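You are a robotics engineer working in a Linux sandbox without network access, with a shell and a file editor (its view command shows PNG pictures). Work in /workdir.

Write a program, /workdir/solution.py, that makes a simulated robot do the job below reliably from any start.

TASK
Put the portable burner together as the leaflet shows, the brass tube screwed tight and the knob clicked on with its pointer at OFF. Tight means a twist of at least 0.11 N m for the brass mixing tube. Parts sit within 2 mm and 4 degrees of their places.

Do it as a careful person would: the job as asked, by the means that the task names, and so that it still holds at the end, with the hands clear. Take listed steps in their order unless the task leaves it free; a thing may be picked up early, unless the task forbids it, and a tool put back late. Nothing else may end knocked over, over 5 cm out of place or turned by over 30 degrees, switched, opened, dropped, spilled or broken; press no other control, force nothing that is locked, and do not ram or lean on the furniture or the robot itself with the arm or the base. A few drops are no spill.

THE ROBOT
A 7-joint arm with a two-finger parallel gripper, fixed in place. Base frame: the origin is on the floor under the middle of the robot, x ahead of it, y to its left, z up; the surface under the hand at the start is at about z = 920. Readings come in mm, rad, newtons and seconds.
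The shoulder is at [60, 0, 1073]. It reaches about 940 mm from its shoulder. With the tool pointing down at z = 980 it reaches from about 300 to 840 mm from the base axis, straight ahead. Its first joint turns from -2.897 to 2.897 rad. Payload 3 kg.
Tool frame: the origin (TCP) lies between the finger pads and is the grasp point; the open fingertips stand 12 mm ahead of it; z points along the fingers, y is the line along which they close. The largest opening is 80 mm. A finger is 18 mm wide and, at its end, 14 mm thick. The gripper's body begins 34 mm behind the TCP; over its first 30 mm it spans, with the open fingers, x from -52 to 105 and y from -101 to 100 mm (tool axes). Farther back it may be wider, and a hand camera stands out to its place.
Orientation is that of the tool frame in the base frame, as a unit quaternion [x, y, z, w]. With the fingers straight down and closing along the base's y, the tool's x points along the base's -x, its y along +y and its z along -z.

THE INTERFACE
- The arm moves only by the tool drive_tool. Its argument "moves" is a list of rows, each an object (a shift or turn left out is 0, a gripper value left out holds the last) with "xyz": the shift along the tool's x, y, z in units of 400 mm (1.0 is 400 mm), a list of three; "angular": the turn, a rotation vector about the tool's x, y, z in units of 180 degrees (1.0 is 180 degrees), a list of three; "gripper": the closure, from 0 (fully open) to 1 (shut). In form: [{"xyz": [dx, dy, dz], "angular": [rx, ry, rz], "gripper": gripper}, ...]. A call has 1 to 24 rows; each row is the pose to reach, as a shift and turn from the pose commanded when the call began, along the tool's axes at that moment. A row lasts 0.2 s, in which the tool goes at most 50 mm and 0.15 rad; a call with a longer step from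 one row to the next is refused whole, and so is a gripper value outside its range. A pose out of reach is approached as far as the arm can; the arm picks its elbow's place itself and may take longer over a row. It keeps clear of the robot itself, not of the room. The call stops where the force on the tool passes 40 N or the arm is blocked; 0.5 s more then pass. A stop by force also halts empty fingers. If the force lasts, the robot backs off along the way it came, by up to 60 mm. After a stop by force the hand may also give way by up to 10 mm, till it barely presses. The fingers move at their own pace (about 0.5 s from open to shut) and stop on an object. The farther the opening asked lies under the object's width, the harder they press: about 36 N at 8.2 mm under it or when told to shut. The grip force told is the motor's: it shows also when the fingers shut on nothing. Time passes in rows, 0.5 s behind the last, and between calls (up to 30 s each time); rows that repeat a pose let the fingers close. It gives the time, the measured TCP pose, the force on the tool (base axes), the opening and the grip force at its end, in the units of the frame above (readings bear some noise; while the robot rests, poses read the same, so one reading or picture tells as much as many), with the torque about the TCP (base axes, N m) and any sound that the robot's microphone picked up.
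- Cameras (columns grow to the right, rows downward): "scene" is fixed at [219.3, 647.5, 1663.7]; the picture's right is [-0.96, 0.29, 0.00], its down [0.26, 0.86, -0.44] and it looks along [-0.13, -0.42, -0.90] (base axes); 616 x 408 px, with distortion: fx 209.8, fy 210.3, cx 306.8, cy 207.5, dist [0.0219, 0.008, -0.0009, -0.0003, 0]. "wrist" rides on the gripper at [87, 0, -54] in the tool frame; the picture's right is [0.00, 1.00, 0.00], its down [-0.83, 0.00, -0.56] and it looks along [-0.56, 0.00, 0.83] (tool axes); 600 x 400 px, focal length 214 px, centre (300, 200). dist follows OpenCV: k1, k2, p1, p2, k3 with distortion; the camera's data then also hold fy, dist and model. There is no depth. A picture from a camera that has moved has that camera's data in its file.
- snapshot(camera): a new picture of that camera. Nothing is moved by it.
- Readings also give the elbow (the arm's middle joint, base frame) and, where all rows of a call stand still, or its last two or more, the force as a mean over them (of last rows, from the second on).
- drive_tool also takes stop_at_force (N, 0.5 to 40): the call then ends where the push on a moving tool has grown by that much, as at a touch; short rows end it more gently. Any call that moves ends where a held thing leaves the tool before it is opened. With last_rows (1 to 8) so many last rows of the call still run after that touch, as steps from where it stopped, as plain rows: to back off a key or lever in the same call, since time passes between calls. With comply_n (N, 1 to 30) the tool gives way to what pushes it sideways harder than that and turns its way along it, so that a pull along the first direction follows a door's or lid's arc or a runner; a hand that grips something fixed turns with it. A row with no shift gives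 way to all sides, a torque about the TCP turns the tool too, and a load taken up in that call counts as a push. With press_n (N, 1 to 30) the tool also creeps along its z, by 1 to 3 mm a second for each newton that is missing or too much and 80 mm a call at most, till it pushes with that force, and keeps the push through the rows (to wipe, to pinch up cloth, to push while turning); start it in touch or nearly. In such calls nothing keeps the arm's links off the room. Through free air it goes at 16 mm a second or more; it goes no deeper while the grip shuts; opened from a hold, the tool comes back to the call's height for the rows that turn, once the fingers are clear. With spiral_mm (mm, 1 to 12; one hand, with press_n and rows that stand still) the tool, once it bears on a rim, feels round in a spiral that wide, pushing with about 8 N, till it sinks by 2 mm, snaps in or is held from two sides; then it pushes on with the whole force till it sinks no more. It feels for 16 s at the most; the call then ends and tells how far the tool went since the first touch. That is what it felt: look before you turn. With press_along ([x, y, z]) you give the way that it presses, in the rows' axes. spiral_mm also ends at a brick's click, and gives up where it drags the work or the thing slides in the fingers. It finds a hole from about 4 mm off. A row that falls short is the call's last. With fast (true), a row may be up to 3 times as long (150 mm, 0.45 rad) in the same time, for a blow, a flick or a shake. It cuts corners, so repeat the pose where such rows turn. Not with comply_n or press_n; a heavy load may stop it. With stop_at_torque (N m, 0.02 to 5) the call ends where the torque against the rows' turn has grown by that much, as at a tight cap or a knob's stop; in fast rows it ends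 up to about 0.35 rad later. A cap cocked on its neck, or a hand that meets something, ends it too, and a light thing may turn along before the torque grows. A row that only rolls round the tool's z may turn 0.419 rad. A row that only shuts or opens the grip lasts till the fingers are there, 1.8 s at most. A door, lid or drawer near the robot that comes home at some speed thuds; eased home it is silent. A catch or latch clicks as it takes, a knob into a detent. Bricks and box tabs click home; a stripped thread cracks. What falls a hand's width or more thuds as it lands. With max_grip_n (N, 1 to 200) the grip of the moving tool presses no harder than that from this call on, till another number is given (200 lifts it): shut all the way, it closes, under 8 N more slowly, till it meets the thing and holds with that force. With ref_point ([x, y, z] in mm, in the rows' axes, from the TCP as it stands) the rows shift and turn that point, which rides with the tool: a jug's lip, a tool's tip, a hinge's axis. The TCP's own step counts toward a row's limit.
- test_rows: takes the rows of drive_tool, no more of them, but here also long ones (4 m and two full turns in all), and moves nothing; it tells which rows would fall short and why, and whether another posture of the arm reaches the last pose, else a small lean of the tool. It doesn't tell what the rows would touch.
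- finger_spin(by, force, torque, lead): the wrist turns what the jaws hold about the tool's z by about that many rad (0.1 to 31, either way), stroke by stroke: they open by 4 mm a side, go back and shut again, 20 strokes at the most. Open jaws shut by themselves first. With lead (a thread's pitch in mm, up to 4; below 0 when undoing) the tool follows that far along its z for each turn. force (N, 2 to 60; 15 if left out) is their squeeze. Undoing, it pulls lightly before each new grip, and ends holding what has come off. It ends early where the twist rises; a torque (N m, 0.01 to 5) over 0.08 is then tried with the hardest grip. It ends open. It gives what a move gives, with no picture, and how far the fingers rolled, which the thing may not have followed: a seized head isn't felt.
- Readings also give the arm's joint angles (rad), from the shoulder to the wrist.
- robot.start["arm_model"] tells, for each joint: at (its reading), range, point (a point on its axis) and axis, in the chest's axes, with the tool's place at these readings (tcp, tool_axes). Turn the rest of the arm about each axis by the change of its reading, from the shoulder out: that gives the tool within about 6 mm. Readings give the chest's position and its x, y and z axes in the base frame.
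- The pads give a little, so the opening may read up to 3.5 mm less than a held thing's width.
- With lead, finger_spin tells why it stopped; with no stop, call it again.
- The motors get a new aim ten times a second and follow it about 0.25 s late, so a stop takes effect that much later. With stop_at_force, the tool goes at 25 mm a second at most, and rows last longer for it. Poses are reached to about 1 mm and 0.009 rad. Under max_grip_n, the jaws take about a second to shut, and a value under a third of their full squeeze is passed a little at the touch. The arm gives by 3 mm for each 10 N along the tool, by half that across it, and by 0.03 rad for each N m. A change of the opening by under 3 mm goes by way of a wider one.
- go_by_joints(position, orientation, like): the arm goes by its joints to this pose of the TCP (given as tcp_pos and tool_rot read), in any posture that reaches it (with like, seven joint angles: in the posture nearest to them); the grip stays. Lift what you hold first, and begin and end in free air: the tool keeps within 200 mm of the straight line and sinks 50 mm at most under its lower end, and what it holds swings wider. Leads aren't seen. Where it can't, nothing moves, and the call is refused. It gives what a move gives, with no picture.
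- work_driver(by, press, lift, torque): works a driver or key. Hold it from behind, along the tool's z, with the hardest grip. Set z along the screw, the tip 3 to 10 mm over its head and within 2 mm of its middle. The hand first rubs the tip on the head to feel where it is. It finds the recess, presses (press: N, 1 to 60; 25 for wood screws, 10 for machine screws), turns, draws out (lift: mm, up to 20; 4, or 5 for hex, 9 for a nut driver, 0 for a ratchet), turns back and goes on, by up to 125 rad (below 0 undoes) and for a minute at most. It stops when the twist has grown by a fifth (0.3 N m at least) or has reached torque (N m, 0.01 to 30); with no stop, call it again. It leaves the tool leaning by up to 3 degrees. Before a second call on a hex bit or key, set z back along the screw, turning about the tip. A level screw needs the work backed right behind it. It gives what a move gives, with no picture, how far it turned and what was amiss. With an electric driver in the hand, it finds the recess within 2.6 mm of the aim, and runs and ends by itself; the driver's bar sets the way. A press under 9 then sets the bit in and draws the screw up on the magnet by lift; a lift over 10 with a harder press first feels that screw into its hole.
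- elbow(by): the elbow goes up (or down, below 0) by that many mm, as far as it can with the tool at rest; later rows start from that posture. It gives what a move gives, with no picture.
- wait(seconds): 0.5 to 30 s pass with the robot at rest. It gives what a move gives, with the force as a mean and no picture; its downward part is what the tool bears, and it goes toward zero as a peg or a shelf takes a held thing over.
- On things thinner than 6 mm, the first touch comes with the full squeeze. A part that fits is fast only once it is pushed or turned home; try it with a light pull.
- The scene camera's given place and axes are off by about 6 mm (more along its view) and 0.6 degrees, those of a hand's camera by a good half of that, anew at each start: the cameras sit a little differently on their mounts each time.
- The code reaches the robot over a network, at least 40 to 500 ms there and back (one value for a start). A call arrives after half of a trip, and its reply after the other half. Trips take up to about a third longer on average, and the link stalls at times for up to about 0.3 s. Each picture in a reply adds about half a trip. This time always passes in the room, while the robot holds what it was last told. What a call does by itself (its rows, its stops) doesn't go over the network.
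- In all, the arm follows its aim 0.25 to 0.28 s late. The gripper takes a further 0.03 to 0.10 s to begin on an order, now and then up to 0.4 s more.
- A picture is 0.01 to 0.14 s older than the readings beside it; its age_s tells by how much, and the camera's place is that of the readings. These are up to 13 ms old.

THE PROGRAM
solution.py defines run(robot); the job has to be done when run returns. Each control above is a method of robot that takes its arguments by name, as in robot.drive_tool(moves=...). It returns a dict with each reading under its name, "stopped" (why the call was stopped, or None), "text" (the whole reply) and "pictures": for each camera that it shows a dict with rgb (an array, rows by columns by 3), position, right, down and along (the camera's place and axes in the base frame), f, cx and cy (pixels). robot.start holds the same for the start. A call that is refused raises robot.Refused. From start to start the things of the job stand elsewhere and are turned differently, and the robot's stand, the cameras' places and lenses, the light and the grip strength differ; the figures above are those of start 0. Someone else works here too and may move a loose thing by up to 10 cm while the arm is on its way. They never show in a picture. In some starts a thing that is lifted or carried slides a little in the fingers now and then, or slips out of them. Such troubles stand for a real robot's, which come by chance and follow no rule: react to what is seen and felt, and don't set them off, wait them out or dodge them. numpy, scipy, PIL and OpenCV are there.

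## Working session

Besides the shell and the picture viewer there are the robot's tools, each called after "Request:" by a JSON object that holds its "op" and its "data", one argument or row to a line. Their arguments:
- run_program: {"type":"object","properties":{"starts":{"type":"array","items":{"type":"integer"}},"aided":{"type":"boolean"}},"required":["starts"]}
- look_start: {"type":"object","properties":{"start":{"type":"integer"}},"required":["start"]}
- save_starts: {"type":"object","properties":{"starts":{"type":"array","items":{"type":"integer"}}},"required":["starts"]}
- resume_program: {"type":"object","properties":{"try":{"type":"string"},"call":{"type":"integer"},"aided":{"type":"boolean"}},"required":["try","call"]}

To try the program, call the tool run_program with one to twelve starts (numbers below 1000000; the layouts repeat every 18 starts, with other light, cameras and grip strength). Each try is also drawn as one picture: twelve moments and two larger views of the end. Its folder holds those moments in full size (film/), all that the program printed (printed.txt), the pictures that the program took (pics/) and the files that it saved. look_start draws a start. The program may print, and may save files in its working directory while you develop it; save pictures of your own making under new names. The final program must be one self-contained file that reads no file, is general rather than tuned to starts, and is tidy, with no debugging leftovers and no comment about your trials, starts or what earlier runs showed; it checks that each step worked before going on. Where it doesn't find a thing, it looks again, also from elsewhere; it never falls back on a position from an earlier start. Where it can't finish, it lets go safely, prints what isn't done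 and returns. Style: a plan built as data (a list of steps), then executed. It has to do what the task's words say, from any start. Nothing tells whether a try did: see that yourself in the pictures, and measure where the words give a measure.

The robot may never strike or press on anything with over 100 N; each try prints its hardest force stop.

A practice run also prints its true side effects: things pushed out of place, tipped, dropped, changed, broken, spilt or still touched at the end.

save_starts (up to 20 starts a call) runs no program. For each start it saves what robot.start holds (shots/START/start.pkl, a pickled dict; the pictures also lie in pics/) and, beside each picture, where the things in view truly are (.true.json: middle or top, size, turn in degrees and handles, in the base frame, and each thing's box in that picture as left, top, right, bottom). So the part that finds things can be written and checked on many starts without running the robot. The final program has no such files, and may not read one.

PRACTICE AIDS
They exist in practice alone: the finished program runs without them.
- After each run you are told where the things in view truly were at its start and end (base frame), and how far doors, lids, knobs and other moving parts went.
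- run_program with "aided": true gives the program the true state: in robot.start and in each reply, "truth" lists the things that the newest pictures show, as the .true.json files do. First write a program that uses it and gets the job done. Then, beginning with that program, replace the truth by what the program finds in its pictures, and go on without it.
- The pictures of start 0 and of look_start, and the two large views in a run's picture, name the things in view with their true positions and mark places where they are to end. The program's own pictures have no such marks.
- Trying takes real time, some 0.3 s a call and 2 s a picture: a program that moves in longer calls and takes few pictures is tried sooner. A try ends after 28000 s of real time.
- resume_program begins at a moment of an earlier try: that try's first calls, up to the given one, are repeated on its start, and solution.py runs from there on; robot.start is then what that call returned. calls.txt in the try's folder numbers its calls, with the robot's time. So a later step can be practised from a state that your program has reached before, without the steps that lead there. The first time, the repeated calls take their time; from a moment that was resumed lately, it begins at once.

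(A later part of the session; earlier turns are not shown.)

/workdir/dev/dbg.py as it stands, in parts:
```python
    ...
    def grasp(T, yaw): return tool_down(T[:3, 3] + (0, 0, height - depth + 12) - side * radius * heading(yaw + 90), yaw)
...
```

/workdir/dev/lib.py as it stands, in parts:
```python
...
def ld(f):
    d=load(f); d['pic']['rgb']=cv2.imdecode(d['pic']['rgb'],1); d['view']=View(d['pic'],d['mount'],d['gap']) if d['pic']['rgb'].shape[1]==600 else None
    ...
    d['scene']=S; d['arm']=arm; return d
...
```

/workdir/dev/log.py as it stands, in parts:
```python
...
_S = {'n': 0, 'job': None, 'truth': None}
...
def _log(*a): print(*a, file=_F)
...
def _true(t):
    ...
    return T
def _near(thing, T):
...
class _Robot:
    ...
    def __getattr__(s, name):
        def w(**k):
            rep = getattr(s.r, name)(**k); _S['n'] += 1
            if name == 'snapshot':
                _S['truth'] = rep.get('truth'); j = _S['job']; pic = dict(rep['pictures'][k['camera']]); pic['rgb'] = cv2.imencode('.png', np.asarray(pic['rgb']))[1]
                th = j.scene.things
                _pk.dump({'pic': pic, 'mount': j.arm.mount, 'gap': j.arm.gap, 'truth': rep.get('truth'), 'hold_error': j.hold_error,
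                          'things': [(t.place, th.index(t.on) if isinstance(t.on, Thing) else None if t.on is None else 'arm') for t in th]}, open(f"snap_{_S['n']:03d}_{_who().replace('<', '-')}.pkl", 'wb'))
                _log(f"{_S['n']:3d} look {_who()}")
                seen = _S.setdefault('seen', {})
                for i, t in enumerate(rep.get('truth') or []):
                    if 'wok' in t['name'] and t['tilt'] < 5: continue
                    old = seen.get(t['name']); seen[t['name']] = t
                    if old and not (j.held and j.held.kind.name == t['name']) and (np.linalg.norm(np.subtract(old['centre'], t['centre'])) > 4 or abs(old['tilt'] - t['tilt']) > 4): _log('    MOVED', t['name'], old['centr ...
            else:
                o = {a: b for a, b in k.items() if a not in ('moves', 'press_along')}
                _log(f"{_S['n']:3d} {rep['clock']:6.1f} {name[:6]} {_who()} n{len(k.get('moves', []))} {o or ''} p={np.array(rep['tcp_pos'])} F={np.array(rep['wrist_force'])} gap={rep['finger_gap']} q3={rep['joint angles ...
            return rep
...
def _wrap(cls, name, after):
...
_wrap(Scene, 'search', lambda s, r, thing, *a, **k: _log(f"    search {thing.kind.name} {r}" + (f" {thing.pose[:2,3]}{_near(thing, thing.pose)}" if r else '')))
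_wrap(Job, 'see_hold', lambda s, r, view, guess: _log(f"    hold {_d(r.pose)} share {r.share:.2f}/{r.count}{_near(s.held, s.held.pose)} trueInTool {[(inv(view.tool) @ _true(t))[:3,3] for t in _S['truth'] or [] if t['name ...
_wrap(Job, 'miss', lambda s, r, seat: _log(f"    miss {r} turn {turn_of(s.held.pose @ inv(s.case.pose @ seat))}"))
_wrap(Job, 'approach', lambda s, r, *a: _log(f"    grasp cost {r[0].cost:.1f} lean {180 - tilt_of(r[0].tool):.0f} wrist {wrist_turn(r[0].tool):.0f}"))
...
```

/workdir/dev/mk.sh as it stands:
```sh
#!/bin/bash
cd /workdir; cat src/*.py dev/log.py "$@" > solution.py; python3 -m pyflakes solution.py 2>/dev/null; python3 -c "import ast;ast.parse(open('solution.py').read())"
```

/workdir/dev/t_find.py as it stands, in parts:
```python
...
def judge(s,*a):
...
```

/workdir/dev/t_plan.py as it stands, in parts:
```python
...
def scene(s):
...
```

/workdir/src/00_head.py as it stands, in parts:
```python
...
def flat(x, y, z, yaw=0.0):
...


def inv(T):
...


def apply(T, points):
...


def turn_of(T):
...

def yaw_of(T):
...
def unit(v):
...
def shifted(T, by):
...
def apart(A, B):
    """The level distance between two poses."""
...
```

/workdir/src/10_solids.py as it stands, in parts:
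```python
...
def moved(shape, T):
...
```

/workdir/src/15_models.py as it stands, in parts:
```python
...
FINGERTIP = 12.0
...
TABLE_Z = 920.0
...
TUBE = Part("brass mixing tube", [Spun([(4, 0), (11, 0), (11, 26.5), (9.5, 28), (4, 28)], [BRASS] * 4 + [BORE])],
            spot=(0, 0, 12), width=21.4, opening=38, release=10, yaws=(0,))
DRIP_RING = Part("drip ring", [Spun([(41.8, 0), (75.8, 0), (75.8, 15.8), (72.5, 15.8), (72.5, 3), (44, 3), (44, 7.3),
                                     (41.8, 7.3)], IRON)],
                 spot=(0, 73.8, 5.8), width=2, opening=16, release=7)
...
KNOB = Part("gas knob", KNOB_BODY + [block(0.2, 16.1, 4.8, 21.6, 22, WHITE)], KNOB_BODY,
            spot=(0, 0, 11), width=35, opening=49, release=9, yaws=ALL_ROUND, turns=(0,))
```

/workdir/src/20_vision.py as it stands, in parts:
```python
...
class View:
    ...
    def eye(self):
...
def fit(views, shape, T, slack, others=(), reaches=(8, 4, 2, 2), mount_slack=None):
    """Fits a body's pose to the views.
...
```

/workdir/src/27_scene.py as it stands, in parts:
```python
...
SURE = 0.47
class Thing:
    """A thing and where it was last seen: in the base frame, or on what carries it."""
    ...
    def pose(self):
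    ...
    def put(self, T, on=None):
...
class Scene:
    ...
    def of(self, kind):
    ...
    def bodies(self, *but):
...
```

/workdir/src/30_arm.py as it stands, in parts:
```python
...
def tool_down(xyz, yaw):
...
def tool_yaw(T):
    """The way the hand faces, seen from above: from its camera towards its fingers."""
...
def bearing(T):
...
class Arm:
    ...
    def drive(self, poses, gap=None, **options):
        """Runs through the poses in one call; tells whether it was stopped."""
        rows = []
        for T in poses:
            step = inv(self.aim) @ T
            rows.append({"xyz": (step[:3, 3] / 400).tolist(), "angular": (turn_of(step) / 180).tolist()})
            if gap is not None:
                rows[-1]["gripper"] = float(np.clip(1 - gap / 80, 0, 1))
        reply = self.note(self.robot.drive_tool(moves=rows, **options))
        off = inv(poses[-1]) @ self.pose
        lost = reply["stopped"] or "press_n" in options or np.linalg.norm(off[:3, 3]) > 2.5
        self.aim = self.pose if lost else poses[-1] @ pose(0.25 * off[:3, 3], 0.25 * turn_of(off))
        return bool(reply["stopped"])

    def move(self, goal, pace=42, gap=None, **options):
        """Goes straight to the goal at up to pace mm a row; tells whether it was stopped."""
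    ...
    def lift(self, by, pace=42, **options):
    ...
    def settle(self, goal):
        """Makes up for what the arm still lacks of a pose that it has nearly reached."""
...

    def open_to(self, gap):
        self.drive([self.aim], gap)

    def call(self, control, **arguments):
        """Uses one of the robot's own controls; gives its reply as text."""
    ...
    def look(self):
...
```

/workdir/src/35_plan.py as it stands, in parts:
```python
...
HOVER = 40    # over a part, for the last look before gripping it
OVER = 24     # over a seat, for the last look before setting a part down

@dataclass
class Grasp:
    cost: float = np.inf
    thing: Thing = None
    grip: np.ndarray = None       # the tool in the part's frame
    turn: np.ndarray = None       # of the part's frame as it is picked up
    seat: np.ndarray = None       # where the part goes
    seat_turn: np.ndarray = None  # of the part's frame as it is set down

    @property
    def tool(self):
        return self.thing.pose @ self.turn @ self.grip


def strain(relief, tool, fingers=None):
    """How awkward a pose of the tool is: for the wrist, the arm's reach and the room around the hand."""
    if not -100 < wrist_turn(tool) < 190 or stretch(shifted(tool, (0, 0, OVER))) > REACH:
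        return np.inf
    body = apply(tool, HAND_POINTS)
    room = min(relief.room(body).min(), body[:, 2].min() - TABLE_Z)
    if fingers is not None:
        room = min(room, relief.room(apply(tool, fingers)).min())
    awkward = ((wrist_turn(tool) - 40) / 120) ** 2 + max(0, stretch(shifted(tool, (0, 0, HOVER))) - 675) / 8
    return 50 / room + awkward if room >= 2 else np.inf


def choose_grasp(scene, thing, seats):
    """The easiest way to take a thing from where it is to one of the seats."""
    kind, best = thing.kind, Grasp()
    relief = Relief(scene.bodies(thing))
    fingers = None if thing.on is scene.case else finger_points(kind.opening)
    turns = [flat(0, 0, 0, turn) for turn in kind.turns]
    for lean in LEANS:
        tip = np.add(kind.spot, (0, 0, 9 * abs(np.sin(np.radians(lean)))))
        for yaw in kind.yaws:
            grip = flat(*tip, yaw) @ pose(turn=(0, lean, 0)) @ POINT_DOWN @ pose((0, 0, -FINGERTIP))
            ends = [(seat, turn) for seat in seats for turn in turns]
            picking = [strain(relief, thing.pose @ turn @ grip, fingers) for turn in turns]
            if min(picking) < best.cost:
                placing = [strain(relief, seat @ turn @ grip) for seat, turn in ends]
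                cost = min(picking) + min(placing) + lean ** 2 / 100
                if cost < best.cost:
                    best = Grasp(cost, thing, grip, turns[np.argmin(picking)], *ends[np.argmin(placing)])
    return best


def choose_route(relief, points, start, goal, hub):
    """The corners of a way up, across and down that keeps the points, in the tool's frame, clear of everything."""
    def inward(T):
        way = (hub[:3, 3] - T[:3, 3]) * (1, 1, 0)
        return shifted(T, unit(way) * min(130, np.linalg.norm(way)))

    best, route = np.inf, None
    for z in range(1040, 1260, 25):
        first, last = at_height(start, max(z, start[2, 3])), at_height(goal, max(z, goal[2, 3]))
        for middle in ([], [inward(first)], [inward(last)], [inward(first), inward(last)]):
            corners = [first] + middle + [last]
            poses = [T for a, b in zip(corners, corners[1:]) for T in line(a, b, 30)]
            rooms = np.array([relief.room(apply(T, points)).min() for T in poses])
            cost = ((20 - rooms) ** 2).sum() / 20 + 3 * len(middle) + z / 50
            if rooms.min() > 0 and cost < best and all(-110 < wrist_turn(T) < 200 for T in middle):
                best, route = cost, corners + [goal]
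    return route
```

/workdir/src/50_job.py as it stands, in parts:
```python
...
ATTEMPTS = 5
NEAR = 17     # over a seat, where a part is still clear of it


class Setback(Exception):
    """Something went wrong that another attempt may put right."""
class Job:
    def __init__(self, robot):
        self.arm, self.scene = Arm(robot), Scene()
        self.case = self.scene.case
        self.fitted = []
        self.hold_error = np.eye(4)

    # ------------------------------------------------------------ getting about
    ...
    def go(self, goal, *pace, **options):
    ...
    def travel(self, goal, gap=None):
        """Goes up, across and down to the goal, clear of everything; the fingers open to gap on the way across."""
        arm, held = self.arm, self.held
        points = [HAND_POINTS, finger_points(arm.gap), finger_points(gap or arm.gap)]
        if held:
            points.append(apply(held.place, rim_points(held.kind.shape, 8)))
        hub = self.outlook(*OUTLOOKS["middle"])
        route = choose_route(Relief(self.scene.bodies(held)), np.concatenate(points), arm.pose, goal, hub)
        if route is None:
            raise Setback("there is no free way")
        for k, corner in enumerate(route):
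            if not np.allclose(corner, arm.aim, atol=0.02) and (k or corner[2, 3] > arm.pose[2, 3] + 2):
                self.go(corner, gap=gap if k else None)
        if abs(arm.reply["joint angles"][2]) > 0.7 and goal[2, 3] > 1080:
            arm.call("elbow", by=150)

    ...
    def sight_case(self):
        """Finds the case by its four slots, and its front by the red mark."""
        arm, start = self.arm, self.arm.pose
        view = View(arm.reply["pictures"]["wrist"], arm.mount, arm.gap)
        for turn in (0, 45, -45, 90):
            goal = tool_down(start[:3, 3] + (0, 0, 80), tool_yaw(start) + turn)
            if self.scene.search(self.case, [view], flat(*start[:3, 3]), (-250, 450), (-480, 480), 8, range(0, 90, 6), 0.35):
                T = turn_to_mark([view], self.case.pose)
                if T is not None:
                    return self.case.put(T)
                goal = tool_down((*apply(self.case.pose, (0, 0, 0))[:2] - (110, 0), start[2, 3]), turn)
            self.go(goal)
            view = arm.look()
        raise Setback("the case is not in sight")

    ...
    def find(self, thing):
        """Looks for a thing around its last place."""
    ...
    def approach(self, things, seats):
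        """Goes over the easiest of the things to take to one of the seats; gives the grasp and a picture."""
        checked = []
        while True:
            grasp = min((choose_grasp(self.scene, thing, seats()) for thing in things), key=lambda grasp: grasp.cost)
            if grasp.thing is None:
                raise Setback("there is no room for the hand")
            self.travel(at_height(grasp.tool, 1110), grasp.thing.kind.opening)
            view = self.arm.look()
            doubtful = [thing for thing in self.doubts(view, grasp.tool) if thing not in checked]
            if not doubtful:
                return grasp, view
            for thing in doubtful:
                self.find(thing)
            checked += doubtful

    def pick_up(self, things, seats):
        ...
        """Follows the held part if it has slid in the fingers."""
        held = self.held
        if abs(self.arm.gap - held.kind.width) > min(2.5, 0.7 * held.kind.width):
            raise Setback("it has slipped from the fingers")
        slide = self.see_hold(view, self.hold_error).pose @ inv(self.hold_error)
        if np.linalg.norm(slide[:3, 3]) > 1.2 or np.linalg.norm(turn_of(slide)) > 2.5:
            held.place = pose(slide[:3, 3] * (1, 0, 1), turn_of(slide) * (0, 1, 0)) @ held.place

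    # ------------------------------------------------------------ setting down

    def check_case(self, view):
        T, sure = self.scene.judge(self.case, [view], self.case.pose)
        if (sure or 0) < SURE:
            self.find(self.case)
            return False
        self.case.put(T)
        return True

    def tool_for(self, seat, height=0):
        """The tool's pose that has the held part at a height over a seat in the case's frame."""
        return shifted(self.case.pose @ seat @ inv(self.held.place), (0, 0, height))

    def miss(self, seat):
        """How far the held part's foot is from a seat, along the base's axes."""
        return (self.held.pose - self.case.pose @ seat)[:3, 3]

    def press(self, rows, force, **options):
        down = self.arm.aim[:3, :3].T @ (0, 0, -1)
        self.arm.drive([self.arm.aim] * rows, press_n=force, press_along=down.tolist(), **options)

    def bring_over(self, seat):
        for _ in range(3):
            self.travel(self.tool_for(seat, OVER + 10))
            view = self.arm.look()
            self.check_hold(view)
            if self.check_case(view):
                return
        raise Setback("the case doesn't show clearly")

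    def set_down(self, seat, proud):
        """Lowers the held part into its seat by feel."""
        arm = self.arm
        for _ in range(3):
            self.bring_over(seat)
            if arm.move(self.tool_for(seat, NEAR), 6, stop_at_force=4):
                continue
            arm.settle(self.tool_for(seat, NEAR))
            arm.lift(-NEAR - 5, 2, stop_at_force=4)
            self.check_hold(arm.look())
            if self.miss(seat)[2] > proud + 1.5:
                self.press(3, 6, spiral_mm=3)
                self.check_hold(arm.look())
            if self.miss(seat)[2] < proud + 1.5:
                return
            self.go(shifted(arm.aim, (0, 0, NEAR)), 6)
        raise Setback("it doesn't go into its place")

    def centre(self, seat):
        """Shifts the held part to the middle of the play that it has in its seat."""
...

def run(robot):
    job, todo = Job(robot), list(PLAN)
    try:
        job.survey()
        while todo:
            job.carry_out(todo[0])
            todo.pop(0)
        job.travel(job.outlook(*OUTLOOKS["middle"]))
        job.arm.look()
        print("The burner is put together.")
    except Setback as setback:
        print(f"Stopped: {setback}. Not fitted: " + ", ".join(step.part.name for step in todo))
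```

```bash
cd /workdir; python3 - <<'E'
def sub(f,a,b,n=1):
    s=open(f).read(); assert a in s,(f,a); open(f,'w').write(s.replace(a,b,n))
f='src/50_job.py'
s=open(f).read()
a=s.index('        view = arm.look()\n        off = inv(arm.pose) @ grasp.tool'); b=s.index('    # ------------------------------------------------------------ setting down')
s=s[:a]+'''        self.take_hold(grasp, arm.look())
        self.go(shifted(arm.aim, (0, 0, 20)), 10)
        return grasp

    def take_hold(self, grasp, view):
        """Measures where the closing fingers have pushed the part."""
        thing, kind = grasp.thing, grasp.thing.kind
        T = thing.pose @ grasp.turn
        T = shifted(T, view.tool[:3, 1] * (inv(grasp.tool) @ view.tool)[1, 3])
        starts = [T @ pose((x, 0, 0)) for x in ((0, -3, 3, -6, 6) if kind.spot[1] else (0,))]
        found = best_fit([view], kind.shape, starts, [2, 0.5, 0, 0, 0, 0] if kind.spot[1] else [0.5, 0.5, 0, 0, 0, 0],
                         self.scene.bodies(thing))
        thing.put(found.pose if found.share > 0.45 else T, self.arm)

    def check_hold(self, view):
        """Follows the held part if it has slid in the fingers."""
        held = self.held
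        if abs(self.arm.gap - held.kind.width) > min(2.5, 0.7 * held.kind.width):
            raise Setback("it has slipped from the fingers")
        shape, others = moved(held.kind.shape, held.place), self.scene.bodies(held)
        for slides in ([np.eye(4)], SLIDES):
            found = best_fit([view], shape, [view.tool @ slide for slide in slides], [3, 0.5, 3, 0.7, 5, 0.5], others)
            if found.share > 0.55:
                break
        else:
            return
        T = found.pose @ held.place
        way, sight = (T - held.pose)[:3, 3], unit(T[:3, 3] - view.eye)
        if np.linalg.norm(way - 0.7 * sight * (way @ sight)) > 0.7 or np.linalg.norm(turn_of(T @ inv(held.pose))) > 2.5:
            held.put(T, self.arm)

'''+s[b:]
s=s.replace("        self.hold_error = np.eye(4)\n","")
s=s.replace('''NEAR = 17     # over a seat, where a part is still clear of it
''','''NEAR = 17     # over a seat, where a part is still clear of it
SLIDES = [pose((x, 0, z), (0, turn, 0)) for x, z in ((0, 0), (-4, 0), (4, 0), (0, 4), (-4, 4), (4, 4)) for turn in (0, -10, 10)]
''')
open(f,'w').write(s)
open('src/20_vision.py','w').write(open('src/20_vision.py').read()) if 0 else None
s=open('src/20_vision.py').read().rstrip('\n')+'''


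def best_fit(views, shape, starts, slack, others):
    """Of the fits from several starting poses, the one with the most edge points in place."""
    return max((fit(views, shape, T, slack, others) for T in starts), key=lambda found: found.share * found.count)


'''
open('src/20_vision.py','w').write(s)
f='src/30_arm.py'
sub(f,'''        self.aim = self.pose if lost else poses[-1] @ pose(0.25 * off[:3, 3], 0.25 * turn_of(off))
''','''        trust = 0.7 if np.linalg.norm(step[:3, 3]) > 60 else 0.35
        self.aim = self.pose if lost else poses[-1] @ pose(trust * off[:3, 3], trust * turn_of(off))
''')
s=open(f).read(); a=s.index('        for _ in range(3):\n            way, turn'); b=s.index('    def open_to')
s=s[:a]+'''        for _ in range(2):
            way, turn = (goal - self.aim)[:3, 3], turn_of(goal @ inv(self.aim))
            if np.linalg.norm(way * (1, 1, 0.4)) > 0.25 or np.linalg.norm(turn) > 0.3:
                self.move(goal, 10)

'''+s[b:]
open(f,'w').write(s)
f='dev/log.py'
s=open(f).read(); a=s.index("_wrap(Job, 'see_hold'"); b=s.index("_wrap(Job, 'miss'")
s=s[:a]+'''def _bf(*a):
    r = _bf0(*a); _S['fit'] = r; _S['starts'] = len(a[2]); return r
_bf0, best_fit = best_fit, _bf
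def _hold(s, r, *a):
    view, f = a[-1], _S['fit']
    tr = [(inv(view.tool) @ _true(t))[:3,3] for t in _S['truth'] or [] if t['name'] == s.held.kind.name and apart(_true(t), view.tool) < 90]
    _log(f"    hold {s.held.place[:3,3]} lean {(s.held.place[:2,2]*57.3)} fit {f.share:.2f}/{f.count}/{_S['starts']} true {min(tr, key=np.linalg.norm) if tr else ''}{_near(s.held, s.held.pose)}")
_wrap(Job, 'check_hold', _hold); _wrap(Job, 'take_hold', _hold)
_D = open('drives.pkl', 'wb', buffering=0)
'''+s[b:]
s=s.replace(" 'hold_error': j.hold_error,","")
s=s.replace("                o = {a: b for","                _pk.dump((name, k, {a: b for a, b in rep.items() if a not in ('pictures', 'truth')}), _D)\n                o = {a: b for")
open(f,'w').write(s)
E
cat > /tmp/t.py <<'E'
exec(open('/workdir/dev/lib.py').read())
for run in ('016_start1','016_start2','016_start6'):
  place=None
  for f in sorted(glob.glob(f'/workdir/runs/{run}/snap*')):
    if not any(k in f for k in ('pick_up','bring','set_down')): continue
    d=ld(f); S=d['scene']; v=d['view']; j=Job.__new__(Job); j.scene=S; j.arm=d['arm']; j.arm.gap=d['gap']; t0=time.time()
    if j.held is None:
        t=min([t for t in S.things if isinstance(t.kind,Part) and t.on is None],key=lambda t:apart(t.pose,v.tool)-t.kind.spot[1])
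        if abs(d['gap']-t.kind.width)>2: continue
        turn=flat(0,0,0,tool_yaw(v.tool)-yaw_of(t.pose)); turn=min((turn,turn@flat(0,0,0,180)),key=lambda u:apart(t.pose@u@pose(t.kind.spot),v.tool))
        g=Grasp(0,t,inv(t.pose@turn)@v.tool,turn); j.take_hold(g,v)
    else: j.held.place=place; j.check_hold(v)
    place=j.held.place
    tr=[u for u in d['truth'] if u['name']==j.held.kind.name][0]
    print(run[-1],f.split('/')[-1][5:20],j.held.kind.name[:6],place[:3,3].round(1),(place[:2,2]*57.3).round(1),'err',(np.array(tr['centre'][:2])-j.held.pose[:2,3]).round(1),f"{time.time()-t0:.1f}s")
E
OMP_NUM_THREADS=1 python3 /tmp/t.py
```

```text
1 025_look-pick_u brass  [ 1.9  0.2 25. ] [-9.9  0.1] err [-0.1  0. ] 0.1s
1 030_look-bring_ brass  [ 1.9  0.2 25. ] [-9.9  0.1] err [-0.4 -0.5] 0.1s
1 036_look-set_do brass  [ 1.9  0.2 25. ] [-9.9  0.1] err [-0.6  0.1] 0.1s
1 038_look-set_do brass  [ 1.9  0.2 25. ] [-9.9  0.1] err [-0.1  0.6] 0.1s
1 059_look-pick_u drip r [ -0.3 -74.   18.2] [-0.1 -0. ] err [0.6 3.6] 0.7s
1 064_look-bring_ drip r [ -3.6 -73.6  18.3] [ 0.2 -0.6] err [ 0.5 -0.2] 2.9s
1 070_look-set_do drip r [ -3.6 -73.6  18.3] [ 0.2 -0.6] err [-0.3  0.4] 0.2s
1 072_look-set_do drip r [ -3.6 -73.6  18.3] [ 0.2 -0.6] err [0.3 0.9] 0.1s
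2 040_look-pick_u brass  [-0.9 -0.2 23.8] [ 0.  -0.1] err [-0.7  0.3] 0.1s
2 045_look-bring_ brass  [-0.9 -0.2 23.8] [ 0.  -0.1] err [-0.8  0.5] 0.1s
2 051_look-set_do brass  [-0.9 -0.2 23.8] [ 0.  -0.1] err [-0.8 -0.3] 0.1s
2 078_look-pick_u drip r [ -0.9 -74.   18.3] [-0.2  0. ] err [-0.5 -1.2] 0.5s
2 083_look-bring_ drip r [  1.3 -73.4  18.2] [ 0.1 -0.7] err [0.1 0.1] 0.1s
2 089_look-set_do drip r [  1.2 -73.5  17. ] [-0.4  0.1] err [-0.   0.1] 0.2s
2 091_look-set_do drip r [  0.6 -73.4  17.8] [ 0.2 -0.5] err [0.3 0.9] 0.2s
2 096_look-bring_ drip r [  1.2 -73.4  18.3] [ 0.5 -0.7] err [-0.2 -0.2] 0.1s
2 100_look-set_do drip r [  1.2 -73.4  18.3] [ 0.5 -0.7] err [0.4 0.5] 0.1s
2 102_look-set_do drip r [  1.2 -73.4  18.3] [ 0.5 -0.7] err [0.1 0.2] 0.1s
2 107_look-bring_ drip r [  1.2 -73.4  18.3] [ 0.5 -0.7] err [ 0.2 -0.1] 0.1s
2 113_look-set_do drip r [  1.2 -73.4  17.4] [-0.  -0.1] err [0.4 0.2] 0.2s
2 115_look-set_do drip r [  1.3 -73.3  18.5] [ 0.2 -0.7] err [0.5 0.9] 0.2s
6 026_look-pick_u brass  [ 1.8  0.4 25.4] [-10.2  -0.1] err [-0.6 -1.5] 0.1s
6 031_look-bring_ brass  [ 1.8  0.4 25.4] [-10.2  -0.1] err [-0.7 -1.2] 0.1s
6 037_look-set_do brass  [ 1.8  0.4 25.4] [-10.2  -0.1] err [-0.9 -1.8] 0.1s
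6 061_look-pick_u drip r [  0.7 -73.1  18. ] [0.1 0. ] err [-0.8 -5.5] 0.6s
6 066_look-bring_ drip r [  5.3 -73.1  18.1] [-0.1 -0.5] err [-0.4 -0.9] 0.1s
6 070_look-set_do drip r [  5.4 -73.1  17.1] [ 0.5 -0.3] err [0.7 0. ] 0.1s
6 072_look-set_do drip r [  5.8 -73.   18.1] [ 0.4 -0.8] err [ 0.7 -0.2] 0.2s
6 077_look-bring_ drip r [  5.8 -73.   18.1] [ 0.4 -0.8] err [ 0.3 -0.2] 0.2s
6 083_look-set_do drip r [  5.8 -73.   18.1] [ 0.4 -0.8] err [1.  0.3] 0.2s
6 085_look-set_do drip r [  5.8 -73.   18.1] [ 0.4 -0.8] err [ 0.2 -0.1] 0.2s
6 090_look-bring_ drip r [  5.8 -73.   18.1] [ 0.4 -0.8] err [ 0.3 -0.7] 0.2s
6 093_look-set_do drip r [  5.8 -73.   18.1] [ 0.4 -0.8] err [0.6 0.1] 0.2s
6 095_look-set_do drip r [  5.8 -73.   18.1] [ 0.4 -0.8] err [ 0.5 -0.2] 0.2s
```

```bash
cd /workdir; python3 - <<'E'
def sub(f,a,b,n=1):
    s=open(f).read(); assert a in s,(f,a); open(f,'w').write(s.replace(a,b,n))
f='src/35_plan.py'
s=open(f).read(); a=s.index('@dataclass'); b=s.index('def strain')
s=s[:a]+'''@dataclass
class Grasp:
    cost: float = np.inf
    thing: Thing = None
    grip: np.ndarray = None    # the tool in the part's frame
    turn: np.ndarray = None    # of the part's frame as it is picked up
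    seat: Thing = None         # the part as it will be set down

    @property
    def tool(self):
        return self.thing.pose @ self.turn @ self.grip


'''+s[b:]
open(f,'w').write(s)
sub(f,'''    turns = [flat(0, 0, 0, turn) for turn in kind.turns]
''','''    turns = [flat(0, 0, 0, turn) for turn in kind.turns]
    ends = [Thing(kind, seat.place @ turn, seat.on) for seat in seats for turn in turns]
''')
sub(f,'''            ends = [(seat, turn) for seat in seats for turn in turns]
''','')
sub(f,"placing = [strain(relief, seat @ turn @ grip) for seat, turn in ends]","placing = [strain(relief, end.pose @ grip) for end in ends]")
sub(f,"*ends[np.argmin(placing)])","ends[np.argmin(placing)])")
sub(f,'''                best, route = cost, corners + [goal]
    return route''','''                best, route = cost, corners + [goal]
    return route and [b for a, b in zip([start] + route, route) if not np.allclose(a, b, atol=0.01)]''')
f='src/50_job.py'
s=open(f).read()
s=s.replace('''        for k, corner in enumerate(route):
            if not np.allclose(corner, arm.aim, atol=0.02) and (k or corner[2, 3] > arm.pose[2, 3] + 2):
                self.go(corner, gap=gap if k else None)
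''','''        for corner in route:
            self.go(corner, gap=gap if apart(corner, arm.pose) > 3 or corner is route[-1] else None)
''')
s=s.replace("choose_grasp(self.scene, thing, seats())","choose_grasp(self.scene, thing, seats)")
a=s.index('        self.take_hold(grasp, arm.look())'); b=s.index('    def check_hold')
s=s[:a]+'''        self.source = Thing(kind, thing.place @ grasp.turn, thing.on)
        off = inv(arm.pose) @ grasp.tool
        thing.place, thing.on = pose(off[:3, 3] * (1, 0, 1), turn_of(off) * (0, 1, 0)) @ inv(grasp.grip), arm
        self.go(shifted(arm.aim, (0, 0, 20)), 10)
        return grasp

'''+s[b:]
a=s.index('    def check_case'); b=s.index('def run(robot)')
s=s[:a]+'''    def tool_for(self, seat, height=0):
        """The tool's pose that has the held part at a height over a seat."""
        return shifted(seat.pose @ inv(self.held.place), (0, 0, height))

    def miss(self, seat):
        """How far the held part's foot is from a seat, along the base's axes."""
        return (self.held.pose - seat.pose)[:3, 3]

    def press(self, rows, force, **options):
        down = self.arm.aim[:3, :3].T @ (0, 0, -1)
        self.arm.drive([self.arm.aim] * rows, press_n=force, press_along=down.tolist(), **options)

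    def bring_over(self, seat):
        """Carries the held part over a seat, and measures both."""
        for _ in range(3):
            self.travel(self.tool_for(seat, OVER + 10))
            view = self.arm.look()
            self.check_hold(view)
            if seat.on is None:
                return
            T, sure = self.scene.judge(seat.on, [view], seat.on.pose)
            if (sure or 0) > SURE:
                return seat.on.put(T)
            self.find(seat.on)
        raise Setback(f"the {seat.on.kind.name} doesn't show clearly")

    def set_down(self, seat, proud=0):
        """Lowers the held part into its seat by feel."""
        arm = self.arm
        for _ in range(3):
            self.bring_over(seat)
            if arm.move(self.tool_for(seat, NEAR), 6, stop_at_force=4):
                continue
            arm.settle(self.tool_for(seat, NEAR))
            arm.lift(-NEAR - 5, 2, stop_at_force=4)
            self.check_hold(arm.look())
            if self.miss(seat)[2] > proud + 1.8:
                self.press(3, 6, spiral_mm=3)
                self.check_hold(arm.look())
            if self.miss(seat)[2] < proud + 1.8:
                return
            self.go(shifted(arm.aim, (0, 0, NEAR)), 6)
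        raise Setback("it doesn't go into its place")

    def centre(self, seat):
        """Shifts the held part to the middle of the play that it has in its seat."""
        for _ in range(3):
            off = self.miss(seat) * (1, 1, 0)
            if np.linalg.norm(off) < 0.7:
                break
            self.arm.move(shifted(self.arm.aim, (0, 0, 2.5) - 0.8 * off), 2, stop_at_force=5)
            self.arm.lift(-5, 1.5, stop_at_force=3)
            self.arm.look()

    def let_go(self, seat):
        held = self.held
        self.arm.open_to(self.arm.gap + held.kind.release)
        held.place, held.on = seat.place, seat.on

    def withdraw(self):
        self.go(shifted(self.arm.aim, (0, 0, OVER + 10)), 10)

    def screw_tight(self, seat):
        """Stands the hand upright over the tube and spins it down its thread."""
        arm = self.arm
        self.let_go(seat)
        spot = apply(seat.pose, np.add(TUBE.spot, (0, 0, FINGERTIP + 4)))
        upright = tool_down(spot, bearing(seat.pose) + 45)
        self.go(upright, 10)
        arm.settle(upright)
        for _ in range(3):
            if "rose to the torque" in arm.call("finger_spin", by=22, force=20, torque=0.16, lead=1.0):
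                break
        else:
            raise Setback("it doesn't get tight")
        if arm.pose[2, 3] > spot[2] - 2.5:
            raise Setback("it is stuck high on its thread")

    def click_on(self, seat):
        """Presses the knob home and tries it with a light pull."""
        arm = self.arm
        for force, options in ((11, {}), (8, {"spiral_mm": 3}), (16, {})):
            self.press(3 if options else 10, force, **options)
            self.check_hold(arm.look())
            if self.miss(seat)[2] < 1.5:
                break
        else:
            raise Setback("it doesn't click on")
        arm.lift(force * 0.3 + 1, 1)
        if not arm.lift(6, 1, stop_at_force=3):
            raise Setback("it comes off again")
        self.let_go(seat)

    def put_aside(self, seat):
        self.set_down(seat)
        self.let_go(seat)
        self.withdraw()

    def turn_round(self, thing, seat):
        """Sets a part down in the open, if the hand can't well take it to its seat as it lies."""
        if choose_grasp(self.scene, thing, [seat]).cost > 14:
            spot = self.vacated[0]
            self.put_aside(self.pick_up([thing], [Thing(thing.kind, spot @ flat(0, 0, 0, yaw)) for yaw in range(0, 360, 30)]).seat)

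    def fit_part(self, step):
        things = [thing for thing in self.scene.of(step.part) if thing not in self.fitted]
        seat = Thing(step.part, step.seat, self.case)
        if step.part is KNOB:
            self.turn_round(things[0], seat)
        grasp = self.pick_up(things, [seat])
        self.set_down(grasp.seat, step.proud)
        if step.fastening:
            getattr(self, step.fastening)(grasp.seat)
        else:
            self.centre(grasp.seat)
            self.let_go(grasp.seat)
        self.withdraw()
        self.check_seat(grasp.thing, [self.arm.look()])
        self.fitted.append(grasp.thing)
        if step.part is DRIP_RING:
            self.vacated.append(self.source.pose)

    def check_seat(self, thing, views):
        pass

    def recover(self):
        held = self.held
        if held and abs(self.arm.gap - held.kind.width) < min(2.5, 0.7 * held.kind.width):
            self.put_aside(self.source)
        elif held:
            held.put(flat(*held.pose[:2, 3], TABLE_Z))
            self.arm.look()
            self.arm.lift(HOVER, 10, stop_at_force=10)
            self.find(held)
        else:
            self.arm.lift(HOVER, 10, stop_at_force=10)

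    def carry_out(self, step):
        for _ in range(ATTEMPTS):
            try:
                return self.fit_part(step)
            except Setback as setback:
                print(f"{step.part.name}: {setback}")
                self.recover()
        raise Setback("too many attempts")


'''+s[b:]
s=s.replace("        self.fitted = []\n","        self.fitted, self.vacated = [], []\n        self.source = None    # the held part as it lay\n")
open(f,'w').write(s)
sub('dev/log.py',"; _wrap(Job, 'take_hold', _hold)","")
sub('dev/log.py',"inv(s.case.pose @ seat)","inv(seat.pose)")
E
dev/mk.sh
```

```text
(no output)
```

Request:
{"op": "run_program", "data": {
  "starts": [1,2,6,8,10,11],
  "aided": true
}}

```text
start 1: the program ran to its end; ended at 660 s after 290 calls; force stops 0; side effects: none; picture: runs/017_start1/film.png
truly, at the start (base frame, mm): portable burner case middle [438.0, 34.0, 957.0], turned -92.0 degrees; drip ring middle [419.0, 264.0, 928.0], turned -80.0 degrees; large burner crown middle [428.0, 441.0, 932.0], turned 70.0 degrees; cap ring middle [431.0, 574.0, 927.0], turned 6.0 degrees; small burner crown middle [446.0, -144.0, 934.0], turned 121.0 degrees; small burner cap middle [351.0, -272.0, 927.0], turned -118.0 degrees; wok support finger middle [511.0, -173.0, 974.0], turned 90.0 degrees; wok support finger middle [565.0, -173.0, 974.0], turned 90.0 degrees; wok support finger middle [511.0, -284.0, 974.0], turned -90.0 degrees; wok support finger middle [565.0, -284.0, 974.0], turned -90.0 degrees; brass mixing tube middle [361.0, -135.0, 934.0], turned 93.0 degrees; gas knob middle [451.0, -230.0, 931.0], turned -62.0 degrees; finger rest middle [538.0, -229.0, 932.0], turned -90.0 degrees; portable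 burner leaflet middle [779.0, -136.0, 1053.0], turned -103.0 degrees
truly, at the end (base frame, mm): portable burner case middle [439.0, 34.0, 957.0], turned -92.0 degrees; drip ring middle [458.0, 33.0, 986.0], turned -97.0 degrees; large burner crown middle [457.0, 34.0, 994.0], turned 25.0 degrees; cap ring middle [457.0, 33.0, 1007.0], turned -44.0 degrees; small burner crown middle [457.0, 33.0, 1012.0], turned 141.0 degrees; small burner cap middle [458.0, 32.0, 1028.0], turned -73.0 degrees; wok support finger middle [516.0, 88.0, 1020.0], turned 44.0 degrees; wok support finger middle [512.0, -25.0, 1020.0], turned -46.0 degrees; wok support finger middle [403.0, 91.0, 1020.0], turned 133.0 degrees; wok support finger middle [400.0, -21.0, 1020.0], turned -137.0 degrees; gas knob middle [340.0, 37.0, 991.0], turned -91.0 degrees; finger rest middle [538.0, -229.0, 932.0], turned -90.0 degrees
The burner is put together.

start 2: the program ran to its end; ended at 816 s after 314 calls; force stops 0; side effects: none; picture: runs/017_start2/film.png
truly, at the start (base frame, mm): portable burner case middle [505.0, 52.0, 957.0], turned -85.0 degrees; drip ring middle [437.0, 278.0, 928.0], turned -88.0 degrees; large burner crown middle [437.0, 434.0, 932.0], turned -76.0 degrees; cap ring middle [429.0, 580.0, 927.0], turned 100.0 degrees; small burner crown middle [745.0, -241.0, 934.0], turned -150.0 degrees; small burner cap middle [376.0, -228.0, 927.0], turned 143.0 degrees; wok support finger middle [556.0, -194.0, 974.0], turned 98.0 degrees; wok support finger middle [610.0, -187.0, 974.0], turned 98.0 degrees; wok support finger middle [571.0, -304.0, 974.0], turned -82.0 degrees; wok support finger middle [625.0, -297.0, 974.0], turned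 -82.0 degrees; brass mixing tube middle [440.0, -134.0, 934.0], turned -80.0 degrees; gas knob middle [491.0, -243.0, 931.0], turned 166.0 degrees; finger rest middle [591.0, -245.0, 932.0], turned -82.0 degrees
truly, at the end (base frame, mm): portable burner case middle [505.0, 52.0, 957.0], turned -85.0 degrees; drip ring middle [443.0, 279.0, 928.0], turned -89.0 degrees; large burner crown middle [437.0, 434.0, 932.0], turned -76.0 degrees; cap ring middle [429.0, 580.0, 927.0], turned 100.0 degrees; small burner crown middle [745.0, -241.0, 934.0], turned -150.0 degrees; small burner cap middle [376.0, -228.0, 927.0], turned 143.0 degrees; wok support finger middle [556.0, -194.0, 974.0], turned 98.0 degrees; wok support finger middle [610.0, -187.0, 974.0], turned 98.0 degrees; wok support finger middle [571.0, -304.0, 974.0], turned -82.0 degrees; wok support finger middle [625.0, -297.0, 974.0], turned -82.0 degrees; brass mixing tube middle [524.0, 53.0, 996.0], turned 37.0 degrees; gas knob middle [491.0, -243.0, 931.0], turned 166.0 degrees
drip ring: it doesn't go into its place
drip ring: it doesn't go into its place
drip ring: it doesn't go into its place
drip ring: it doesn't go into its place
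drip ring: it doesn't go into its place
Stopped: too many attempts. Not fitted: drip ring, large burner crown, cap ring, small burner crown, small burner cap, wok support finger, wok support finger, wok support finger, wok support finger, gas knob

start 6: the program ran to its end; ended at 227 s after 53 calls; force stops 0; side effects: none; picture: runs/017_start6/film.png
truly, at the start (base frame, mm): portable burner case middle [581.0, 44.0, 957.0], turned -92.0 degrees; drip ring middle [508.0, 276.0, 928.0], turned -87.0 degrees; large burner crown middle [544.0, 438.0, 932.0], turned 150.0 degrees; cap ring middle [565.0, 653.0, 927.0], turned -104.0 degrees; small burner crown middle [558.0, -363.0, 934.0], turned -11.0 degrees; small burner cap middle [763.0, -261.0, 927.0], turned 153.0 degrees; wok support finger middle [611.0, -156.0, 974.0], turned 88.0 degrees; wok support finger middle [665.0, -159.0, 974.0], turned 88.0 degrees; wok support finger middle [606.0, -267.0, 974.0], turned -92.0 degrees; wok support finger middle [660.0, -270.0, 974.0], turned -92.0 degrees; brass mixing tube middle [458.0, -122.0, 934.0], turned 131.0 degrees; gas knob middle [529.0, -261.0, 931.0], turned -24.0 degrees
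truly, at the end (base frame, mm): portable burner case middle [581.0, 44.0, 957.0], turned -92.0 degrees; drip ring middle [508.0, 276.0, 928.0], turned -87.0 degrees; large burner crown middle [544.0, 438.0, 932.0], turned 150.0 degrees; cap ring middle [565.0, 653.0, 927.0], turned -104.0 degrees; small burner crown middle [558.0, -363.0, 934.0], turned -11.0 degrees; wok support finger middle [611.0, -156.0, 974.0], turned 88.0 degrees; wok support finger middle [665.0, -159.0, 974.0], turned 88.0 degrees; wok support finger middle [606.0, -267.0, 974.0], turned -92.0 degrees; wok support finger middle [660.0, -270.0, 974.0], turned -92.0 degrees; brass mixing tube middle [600.0, 43.0, 996.0], turned 132.0 degrees; gas knob middle [529.0, -261.0, 931.0], turned -24.0 degrees; finger rest middle [635.0, -213.0, 932.0], turned -92.0 degrees; portable burner leaflet middle [951.0, -141.0, 1053.0], turned -82.0 degrees; left pan support middle [883.0, 350.0, 951.0], turned -90.0 degrees
brass mixing tube: it is stuck high on its thread
brass mixing tube: it is not where it was
brass mixing tube: it is not where it was
brass mixing tube: it is not where it was
brass mixing tube: it is not where it was
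Stopped: too many attempts. Not fitted: brass mixing tube, drip ring, large burner crown, cap ring, small burner crown, small burner cap, wok support finger, wok support finger, wok support finger, wok support finger, gas knob

start 8: the program ran to its end; ended at 925 s after 385 calls; force stops 0; side effects: none; picture: runs/017_start8/film.png
truly, at the start (base frame, mm): portable burner case middle [574.0, 56.0, 957.0], turned -94.0 degrees; drip ring middle [495.0, 278.0, 928.0], turned -90.0 degrees; large burner crown middle [551.0, 438.0, 932.0], turned 10.0 degrees; cap ring middle [465.0, 570.0, 927.0], turned 92.0 degrees; small burner crown middle [692.0, -121.0, 934.0], turned 99.0 degrees; small burner cap middle [472.0, -338.0, 927.0], turned 88.0 degrees; wok support finger middle [575.0, -169.0, 974.0], turned 92.0 degrees; wok support finger middle [629.0, -167.0, 974.0], turned 92.0 degrees; wok support finger middle [579.0, -280.0, 974.0], turned -88.0 degrees; wok support finger middle [633.0, -278.0, 974.0], turned -88.0 degrees; brass mixing tube middle [514.0, -168.0, 934.0], turned -115.0 degrees; gas knob middle [425.0, -242.0, 931.0], turned -79.0 degrees; finger rest middle [604.0, -224.0, 932.0], turned -88.0 degrees
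truly, at the end (base frame, mm): portable burner case middle [574.0, 56.0, 957.0], turned -94.0 degrees; drip ring middle [592.0, 55.0, 986.0], turned -114.0 degrees; large burner crown middle [593.0, 55.0, 994.0], turned -27.0 degrees; cap ring middle [592.0, 55.0, 1007.0], turned 46.0 degrees; small burner crown middle [592.0, 54.0, 1012.0], turned 160.0 degrees; small burner cap middle [591.0, 54.0, 1028.0], turned -117.0 degrees; wok support finger middle [653.0, 107.0, 1020.0], turned 41.0 degrees; wok support finger middle [645.0, -5.0, 1020.0], turned -49.0 degrees; wok support finger middle [541.0, 115.0, 1020.0], turned 131.0 degrees; wok support finger middle [533.0, 2.0, 1020.0], turned -138.0 degrees; gas knob middle [475.0, 63.0, 991.0], turned -94.0 degrees; finger rest middle [604.0, -224.0, 932.0], turned -88.0 degrees
brass mixing tube: stopped in row 6: the held thing left the tool; the commanded pose is now the measured one
drip ring: stopped in row 6: the held thing left the tool; the commanded pose is now the measured one
drip ring: it is not where it was
cap ring: stopped in row 1: the held thing left the tool; the commanded pose is now the measured one
The burner is put together.

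start 10: the program ran to its end; ended at 827 s after 289 calls; force stops 0; side effects: none; picture: runs/017_start10/film.png
truly, at the start (base frame, mm): portable burner case middle [436.0, 386.0, 957.0], turned -45.0 degrees; drip ring middle [199.0, 468.0, 928.0], turned -46.0 degrees; large burner crown middle [100.0, 627.0, 932.0], turned 157.0 degrees; cap ring middle [-8.0, 748.0, 927.0], turned 44.0 degrees; small burner crown middle [562.0, 86.0, 934.0], turned 90.0 degrees; small burner cap middle [688.0, 60.0, 927.0], turned 122.0 degrees; wok support finger middle [630.0, 302.0, 974.0], turned 106.0 degrees; wok support finger middle [682.0, 317.0, 974.0], turned 106.0 degrees; wok support finger middle [661.0, 195.0, 974.0], turned -74.0 degrees; wok support finger middle [713.0, 210.0, 974.0], turned -74.0 degrees; brass mixing tube middle [574.0, 172.0, 934.0], turned 26.0 degrees; gas knob middle [619.0, 48.0, 931.0], turned 134.0 degrees
truly, at the end (base frame, mm): portable burner case middle [436.0, 386.0, 957.0], turned -45.0 degrees; drip ring middle [201.0, 475.0, 928.0], turned -48.0 degrees; large burner crown middle [100.0, 627.0, 932.0], turned 157.0 degrees; cap ring middle [-8.0, 748.0, 927.0], turned 44.0 degrees; small burner crown middle [562.0, 86.0, 934.0], turned 90.0 degrees; small burner cap middle [688.0, 60.0, 927.0], turned 122.0 degrees; wok support finger middle [630.0, 302.0, 974.0], turned 106.0 degrees; wok support finger middle [682.0, 317.0, 974.0], turned 106.0 degrees; wok support finger middle [661.0, 195.0, 974.0], turned -74.0 degrees; wok support finger middle [713.0, 210.0, 974.0], turned -74.0 degrees; brass mixing tube middle [449.0, 400.0, 996.0], turned -46.0 degrees; gas knob middle [619.0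, 48.0, 931.0], turned 134.0 degrees
brass mixing tube: it is not where it was
drip ring: it doesn't go into its place
drip ring: it doesn't go into its place
drip ring: it doesn't go into its place
drip ring: it doesn't go into its place
drip ring: it doesn't go into its place
Stopped: too many attempts. Not fitted: drip ring, large burner crown, cap ring, small burner crown, small burner cap, wok support finger, wok support finger, wok support finger, wok support finger, gas knob

start 11: the program ran to its end; ended at 749 s after 296 calls; force stops 0; side effects: none; picture: runs/017_start11/film.png
truly, at the start (base frame, mm): portable burner case middle [501.0, 0.0, 957.0], turned -90.0 degrees; drip ring middle [431.0, 254.0, 928.0], turned -90.0 degrees; large burner crown middle [489.0, 402.0, 932.0], turned 4.0 degrees; cap ring middle [434.0, 540.0, 927.0], turned 141.0 degrees; small burner crown middle [484.0, -322.0, 934.0], turned 34.0 degrees; small burner cap middle [484.0, -173.0, 927.0], turned 5.0 degrees; wok support finger middle [624.0, -188.0, 974.0], turned 79.0 degrees; wok support finger middle [677.0, -198.0, 974.0], turned 79.0 degrees; wok support finger middle [603.0, -296.0, 974.0], turned -101.0 degrees; wok support finger middle [655.0, -307.0, 974.0], turned -101.0 degrees; brass mixing tube middle [384.0, -173.0, 934.0], turned -104.0 degrees; gas knob middle [441.0, -257.0, 931.0], turned -73.0 degrees; finger rest middle [640.0, -247.0, 932.0], turned -101.0 degrees
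truly, at the end (base frame, mm): portable burner case middle [501.0, 0.0, 957.0], turned -90.0 degrees; drip ring middle [435.0, 255.0, 928.0], turned -89.0 degrees; large burner crown middle [489.0, 402.0, 932.0], turned 4.0 degrees; cap ring middle [434.0, 540.0, 927.0], turned 141.0 degrees; small burner crown middle [484.0, -322.0, 934.0], turned 34.0 degrees; small burner cap middle [484.0, -173.0, 927.0], turned 5.0 degrees; wok support finger middle [624.0, -188.0, 974.0], turned 79.0 degrees; wok support finger middle [677.0, -198.0, 974.0], turned 79.0 degrees; wok support finger middle [603.0, -296.0, 974.0], turned -101.0 degrees; wok support finger middle [655.0, -307.0, 974.0], turned -101.0 degrees; gas knob middle [441.0, -257.0, 931.0], turned -73.0 degrees
drip ring: it doesn't go into its place
drip ring: it doesn't go into its place
drip ring: it doesn't go into its place
drip ring: it doesn't go into its place
drip ring: it doesn't go into its place
Stopped: too many attempts. Not fitted: drip ring, large burner crown, cap ring, small burner crown, small burner cap, wok support finger, wok support finger, wok support finger, wok support finger, gas knob
```

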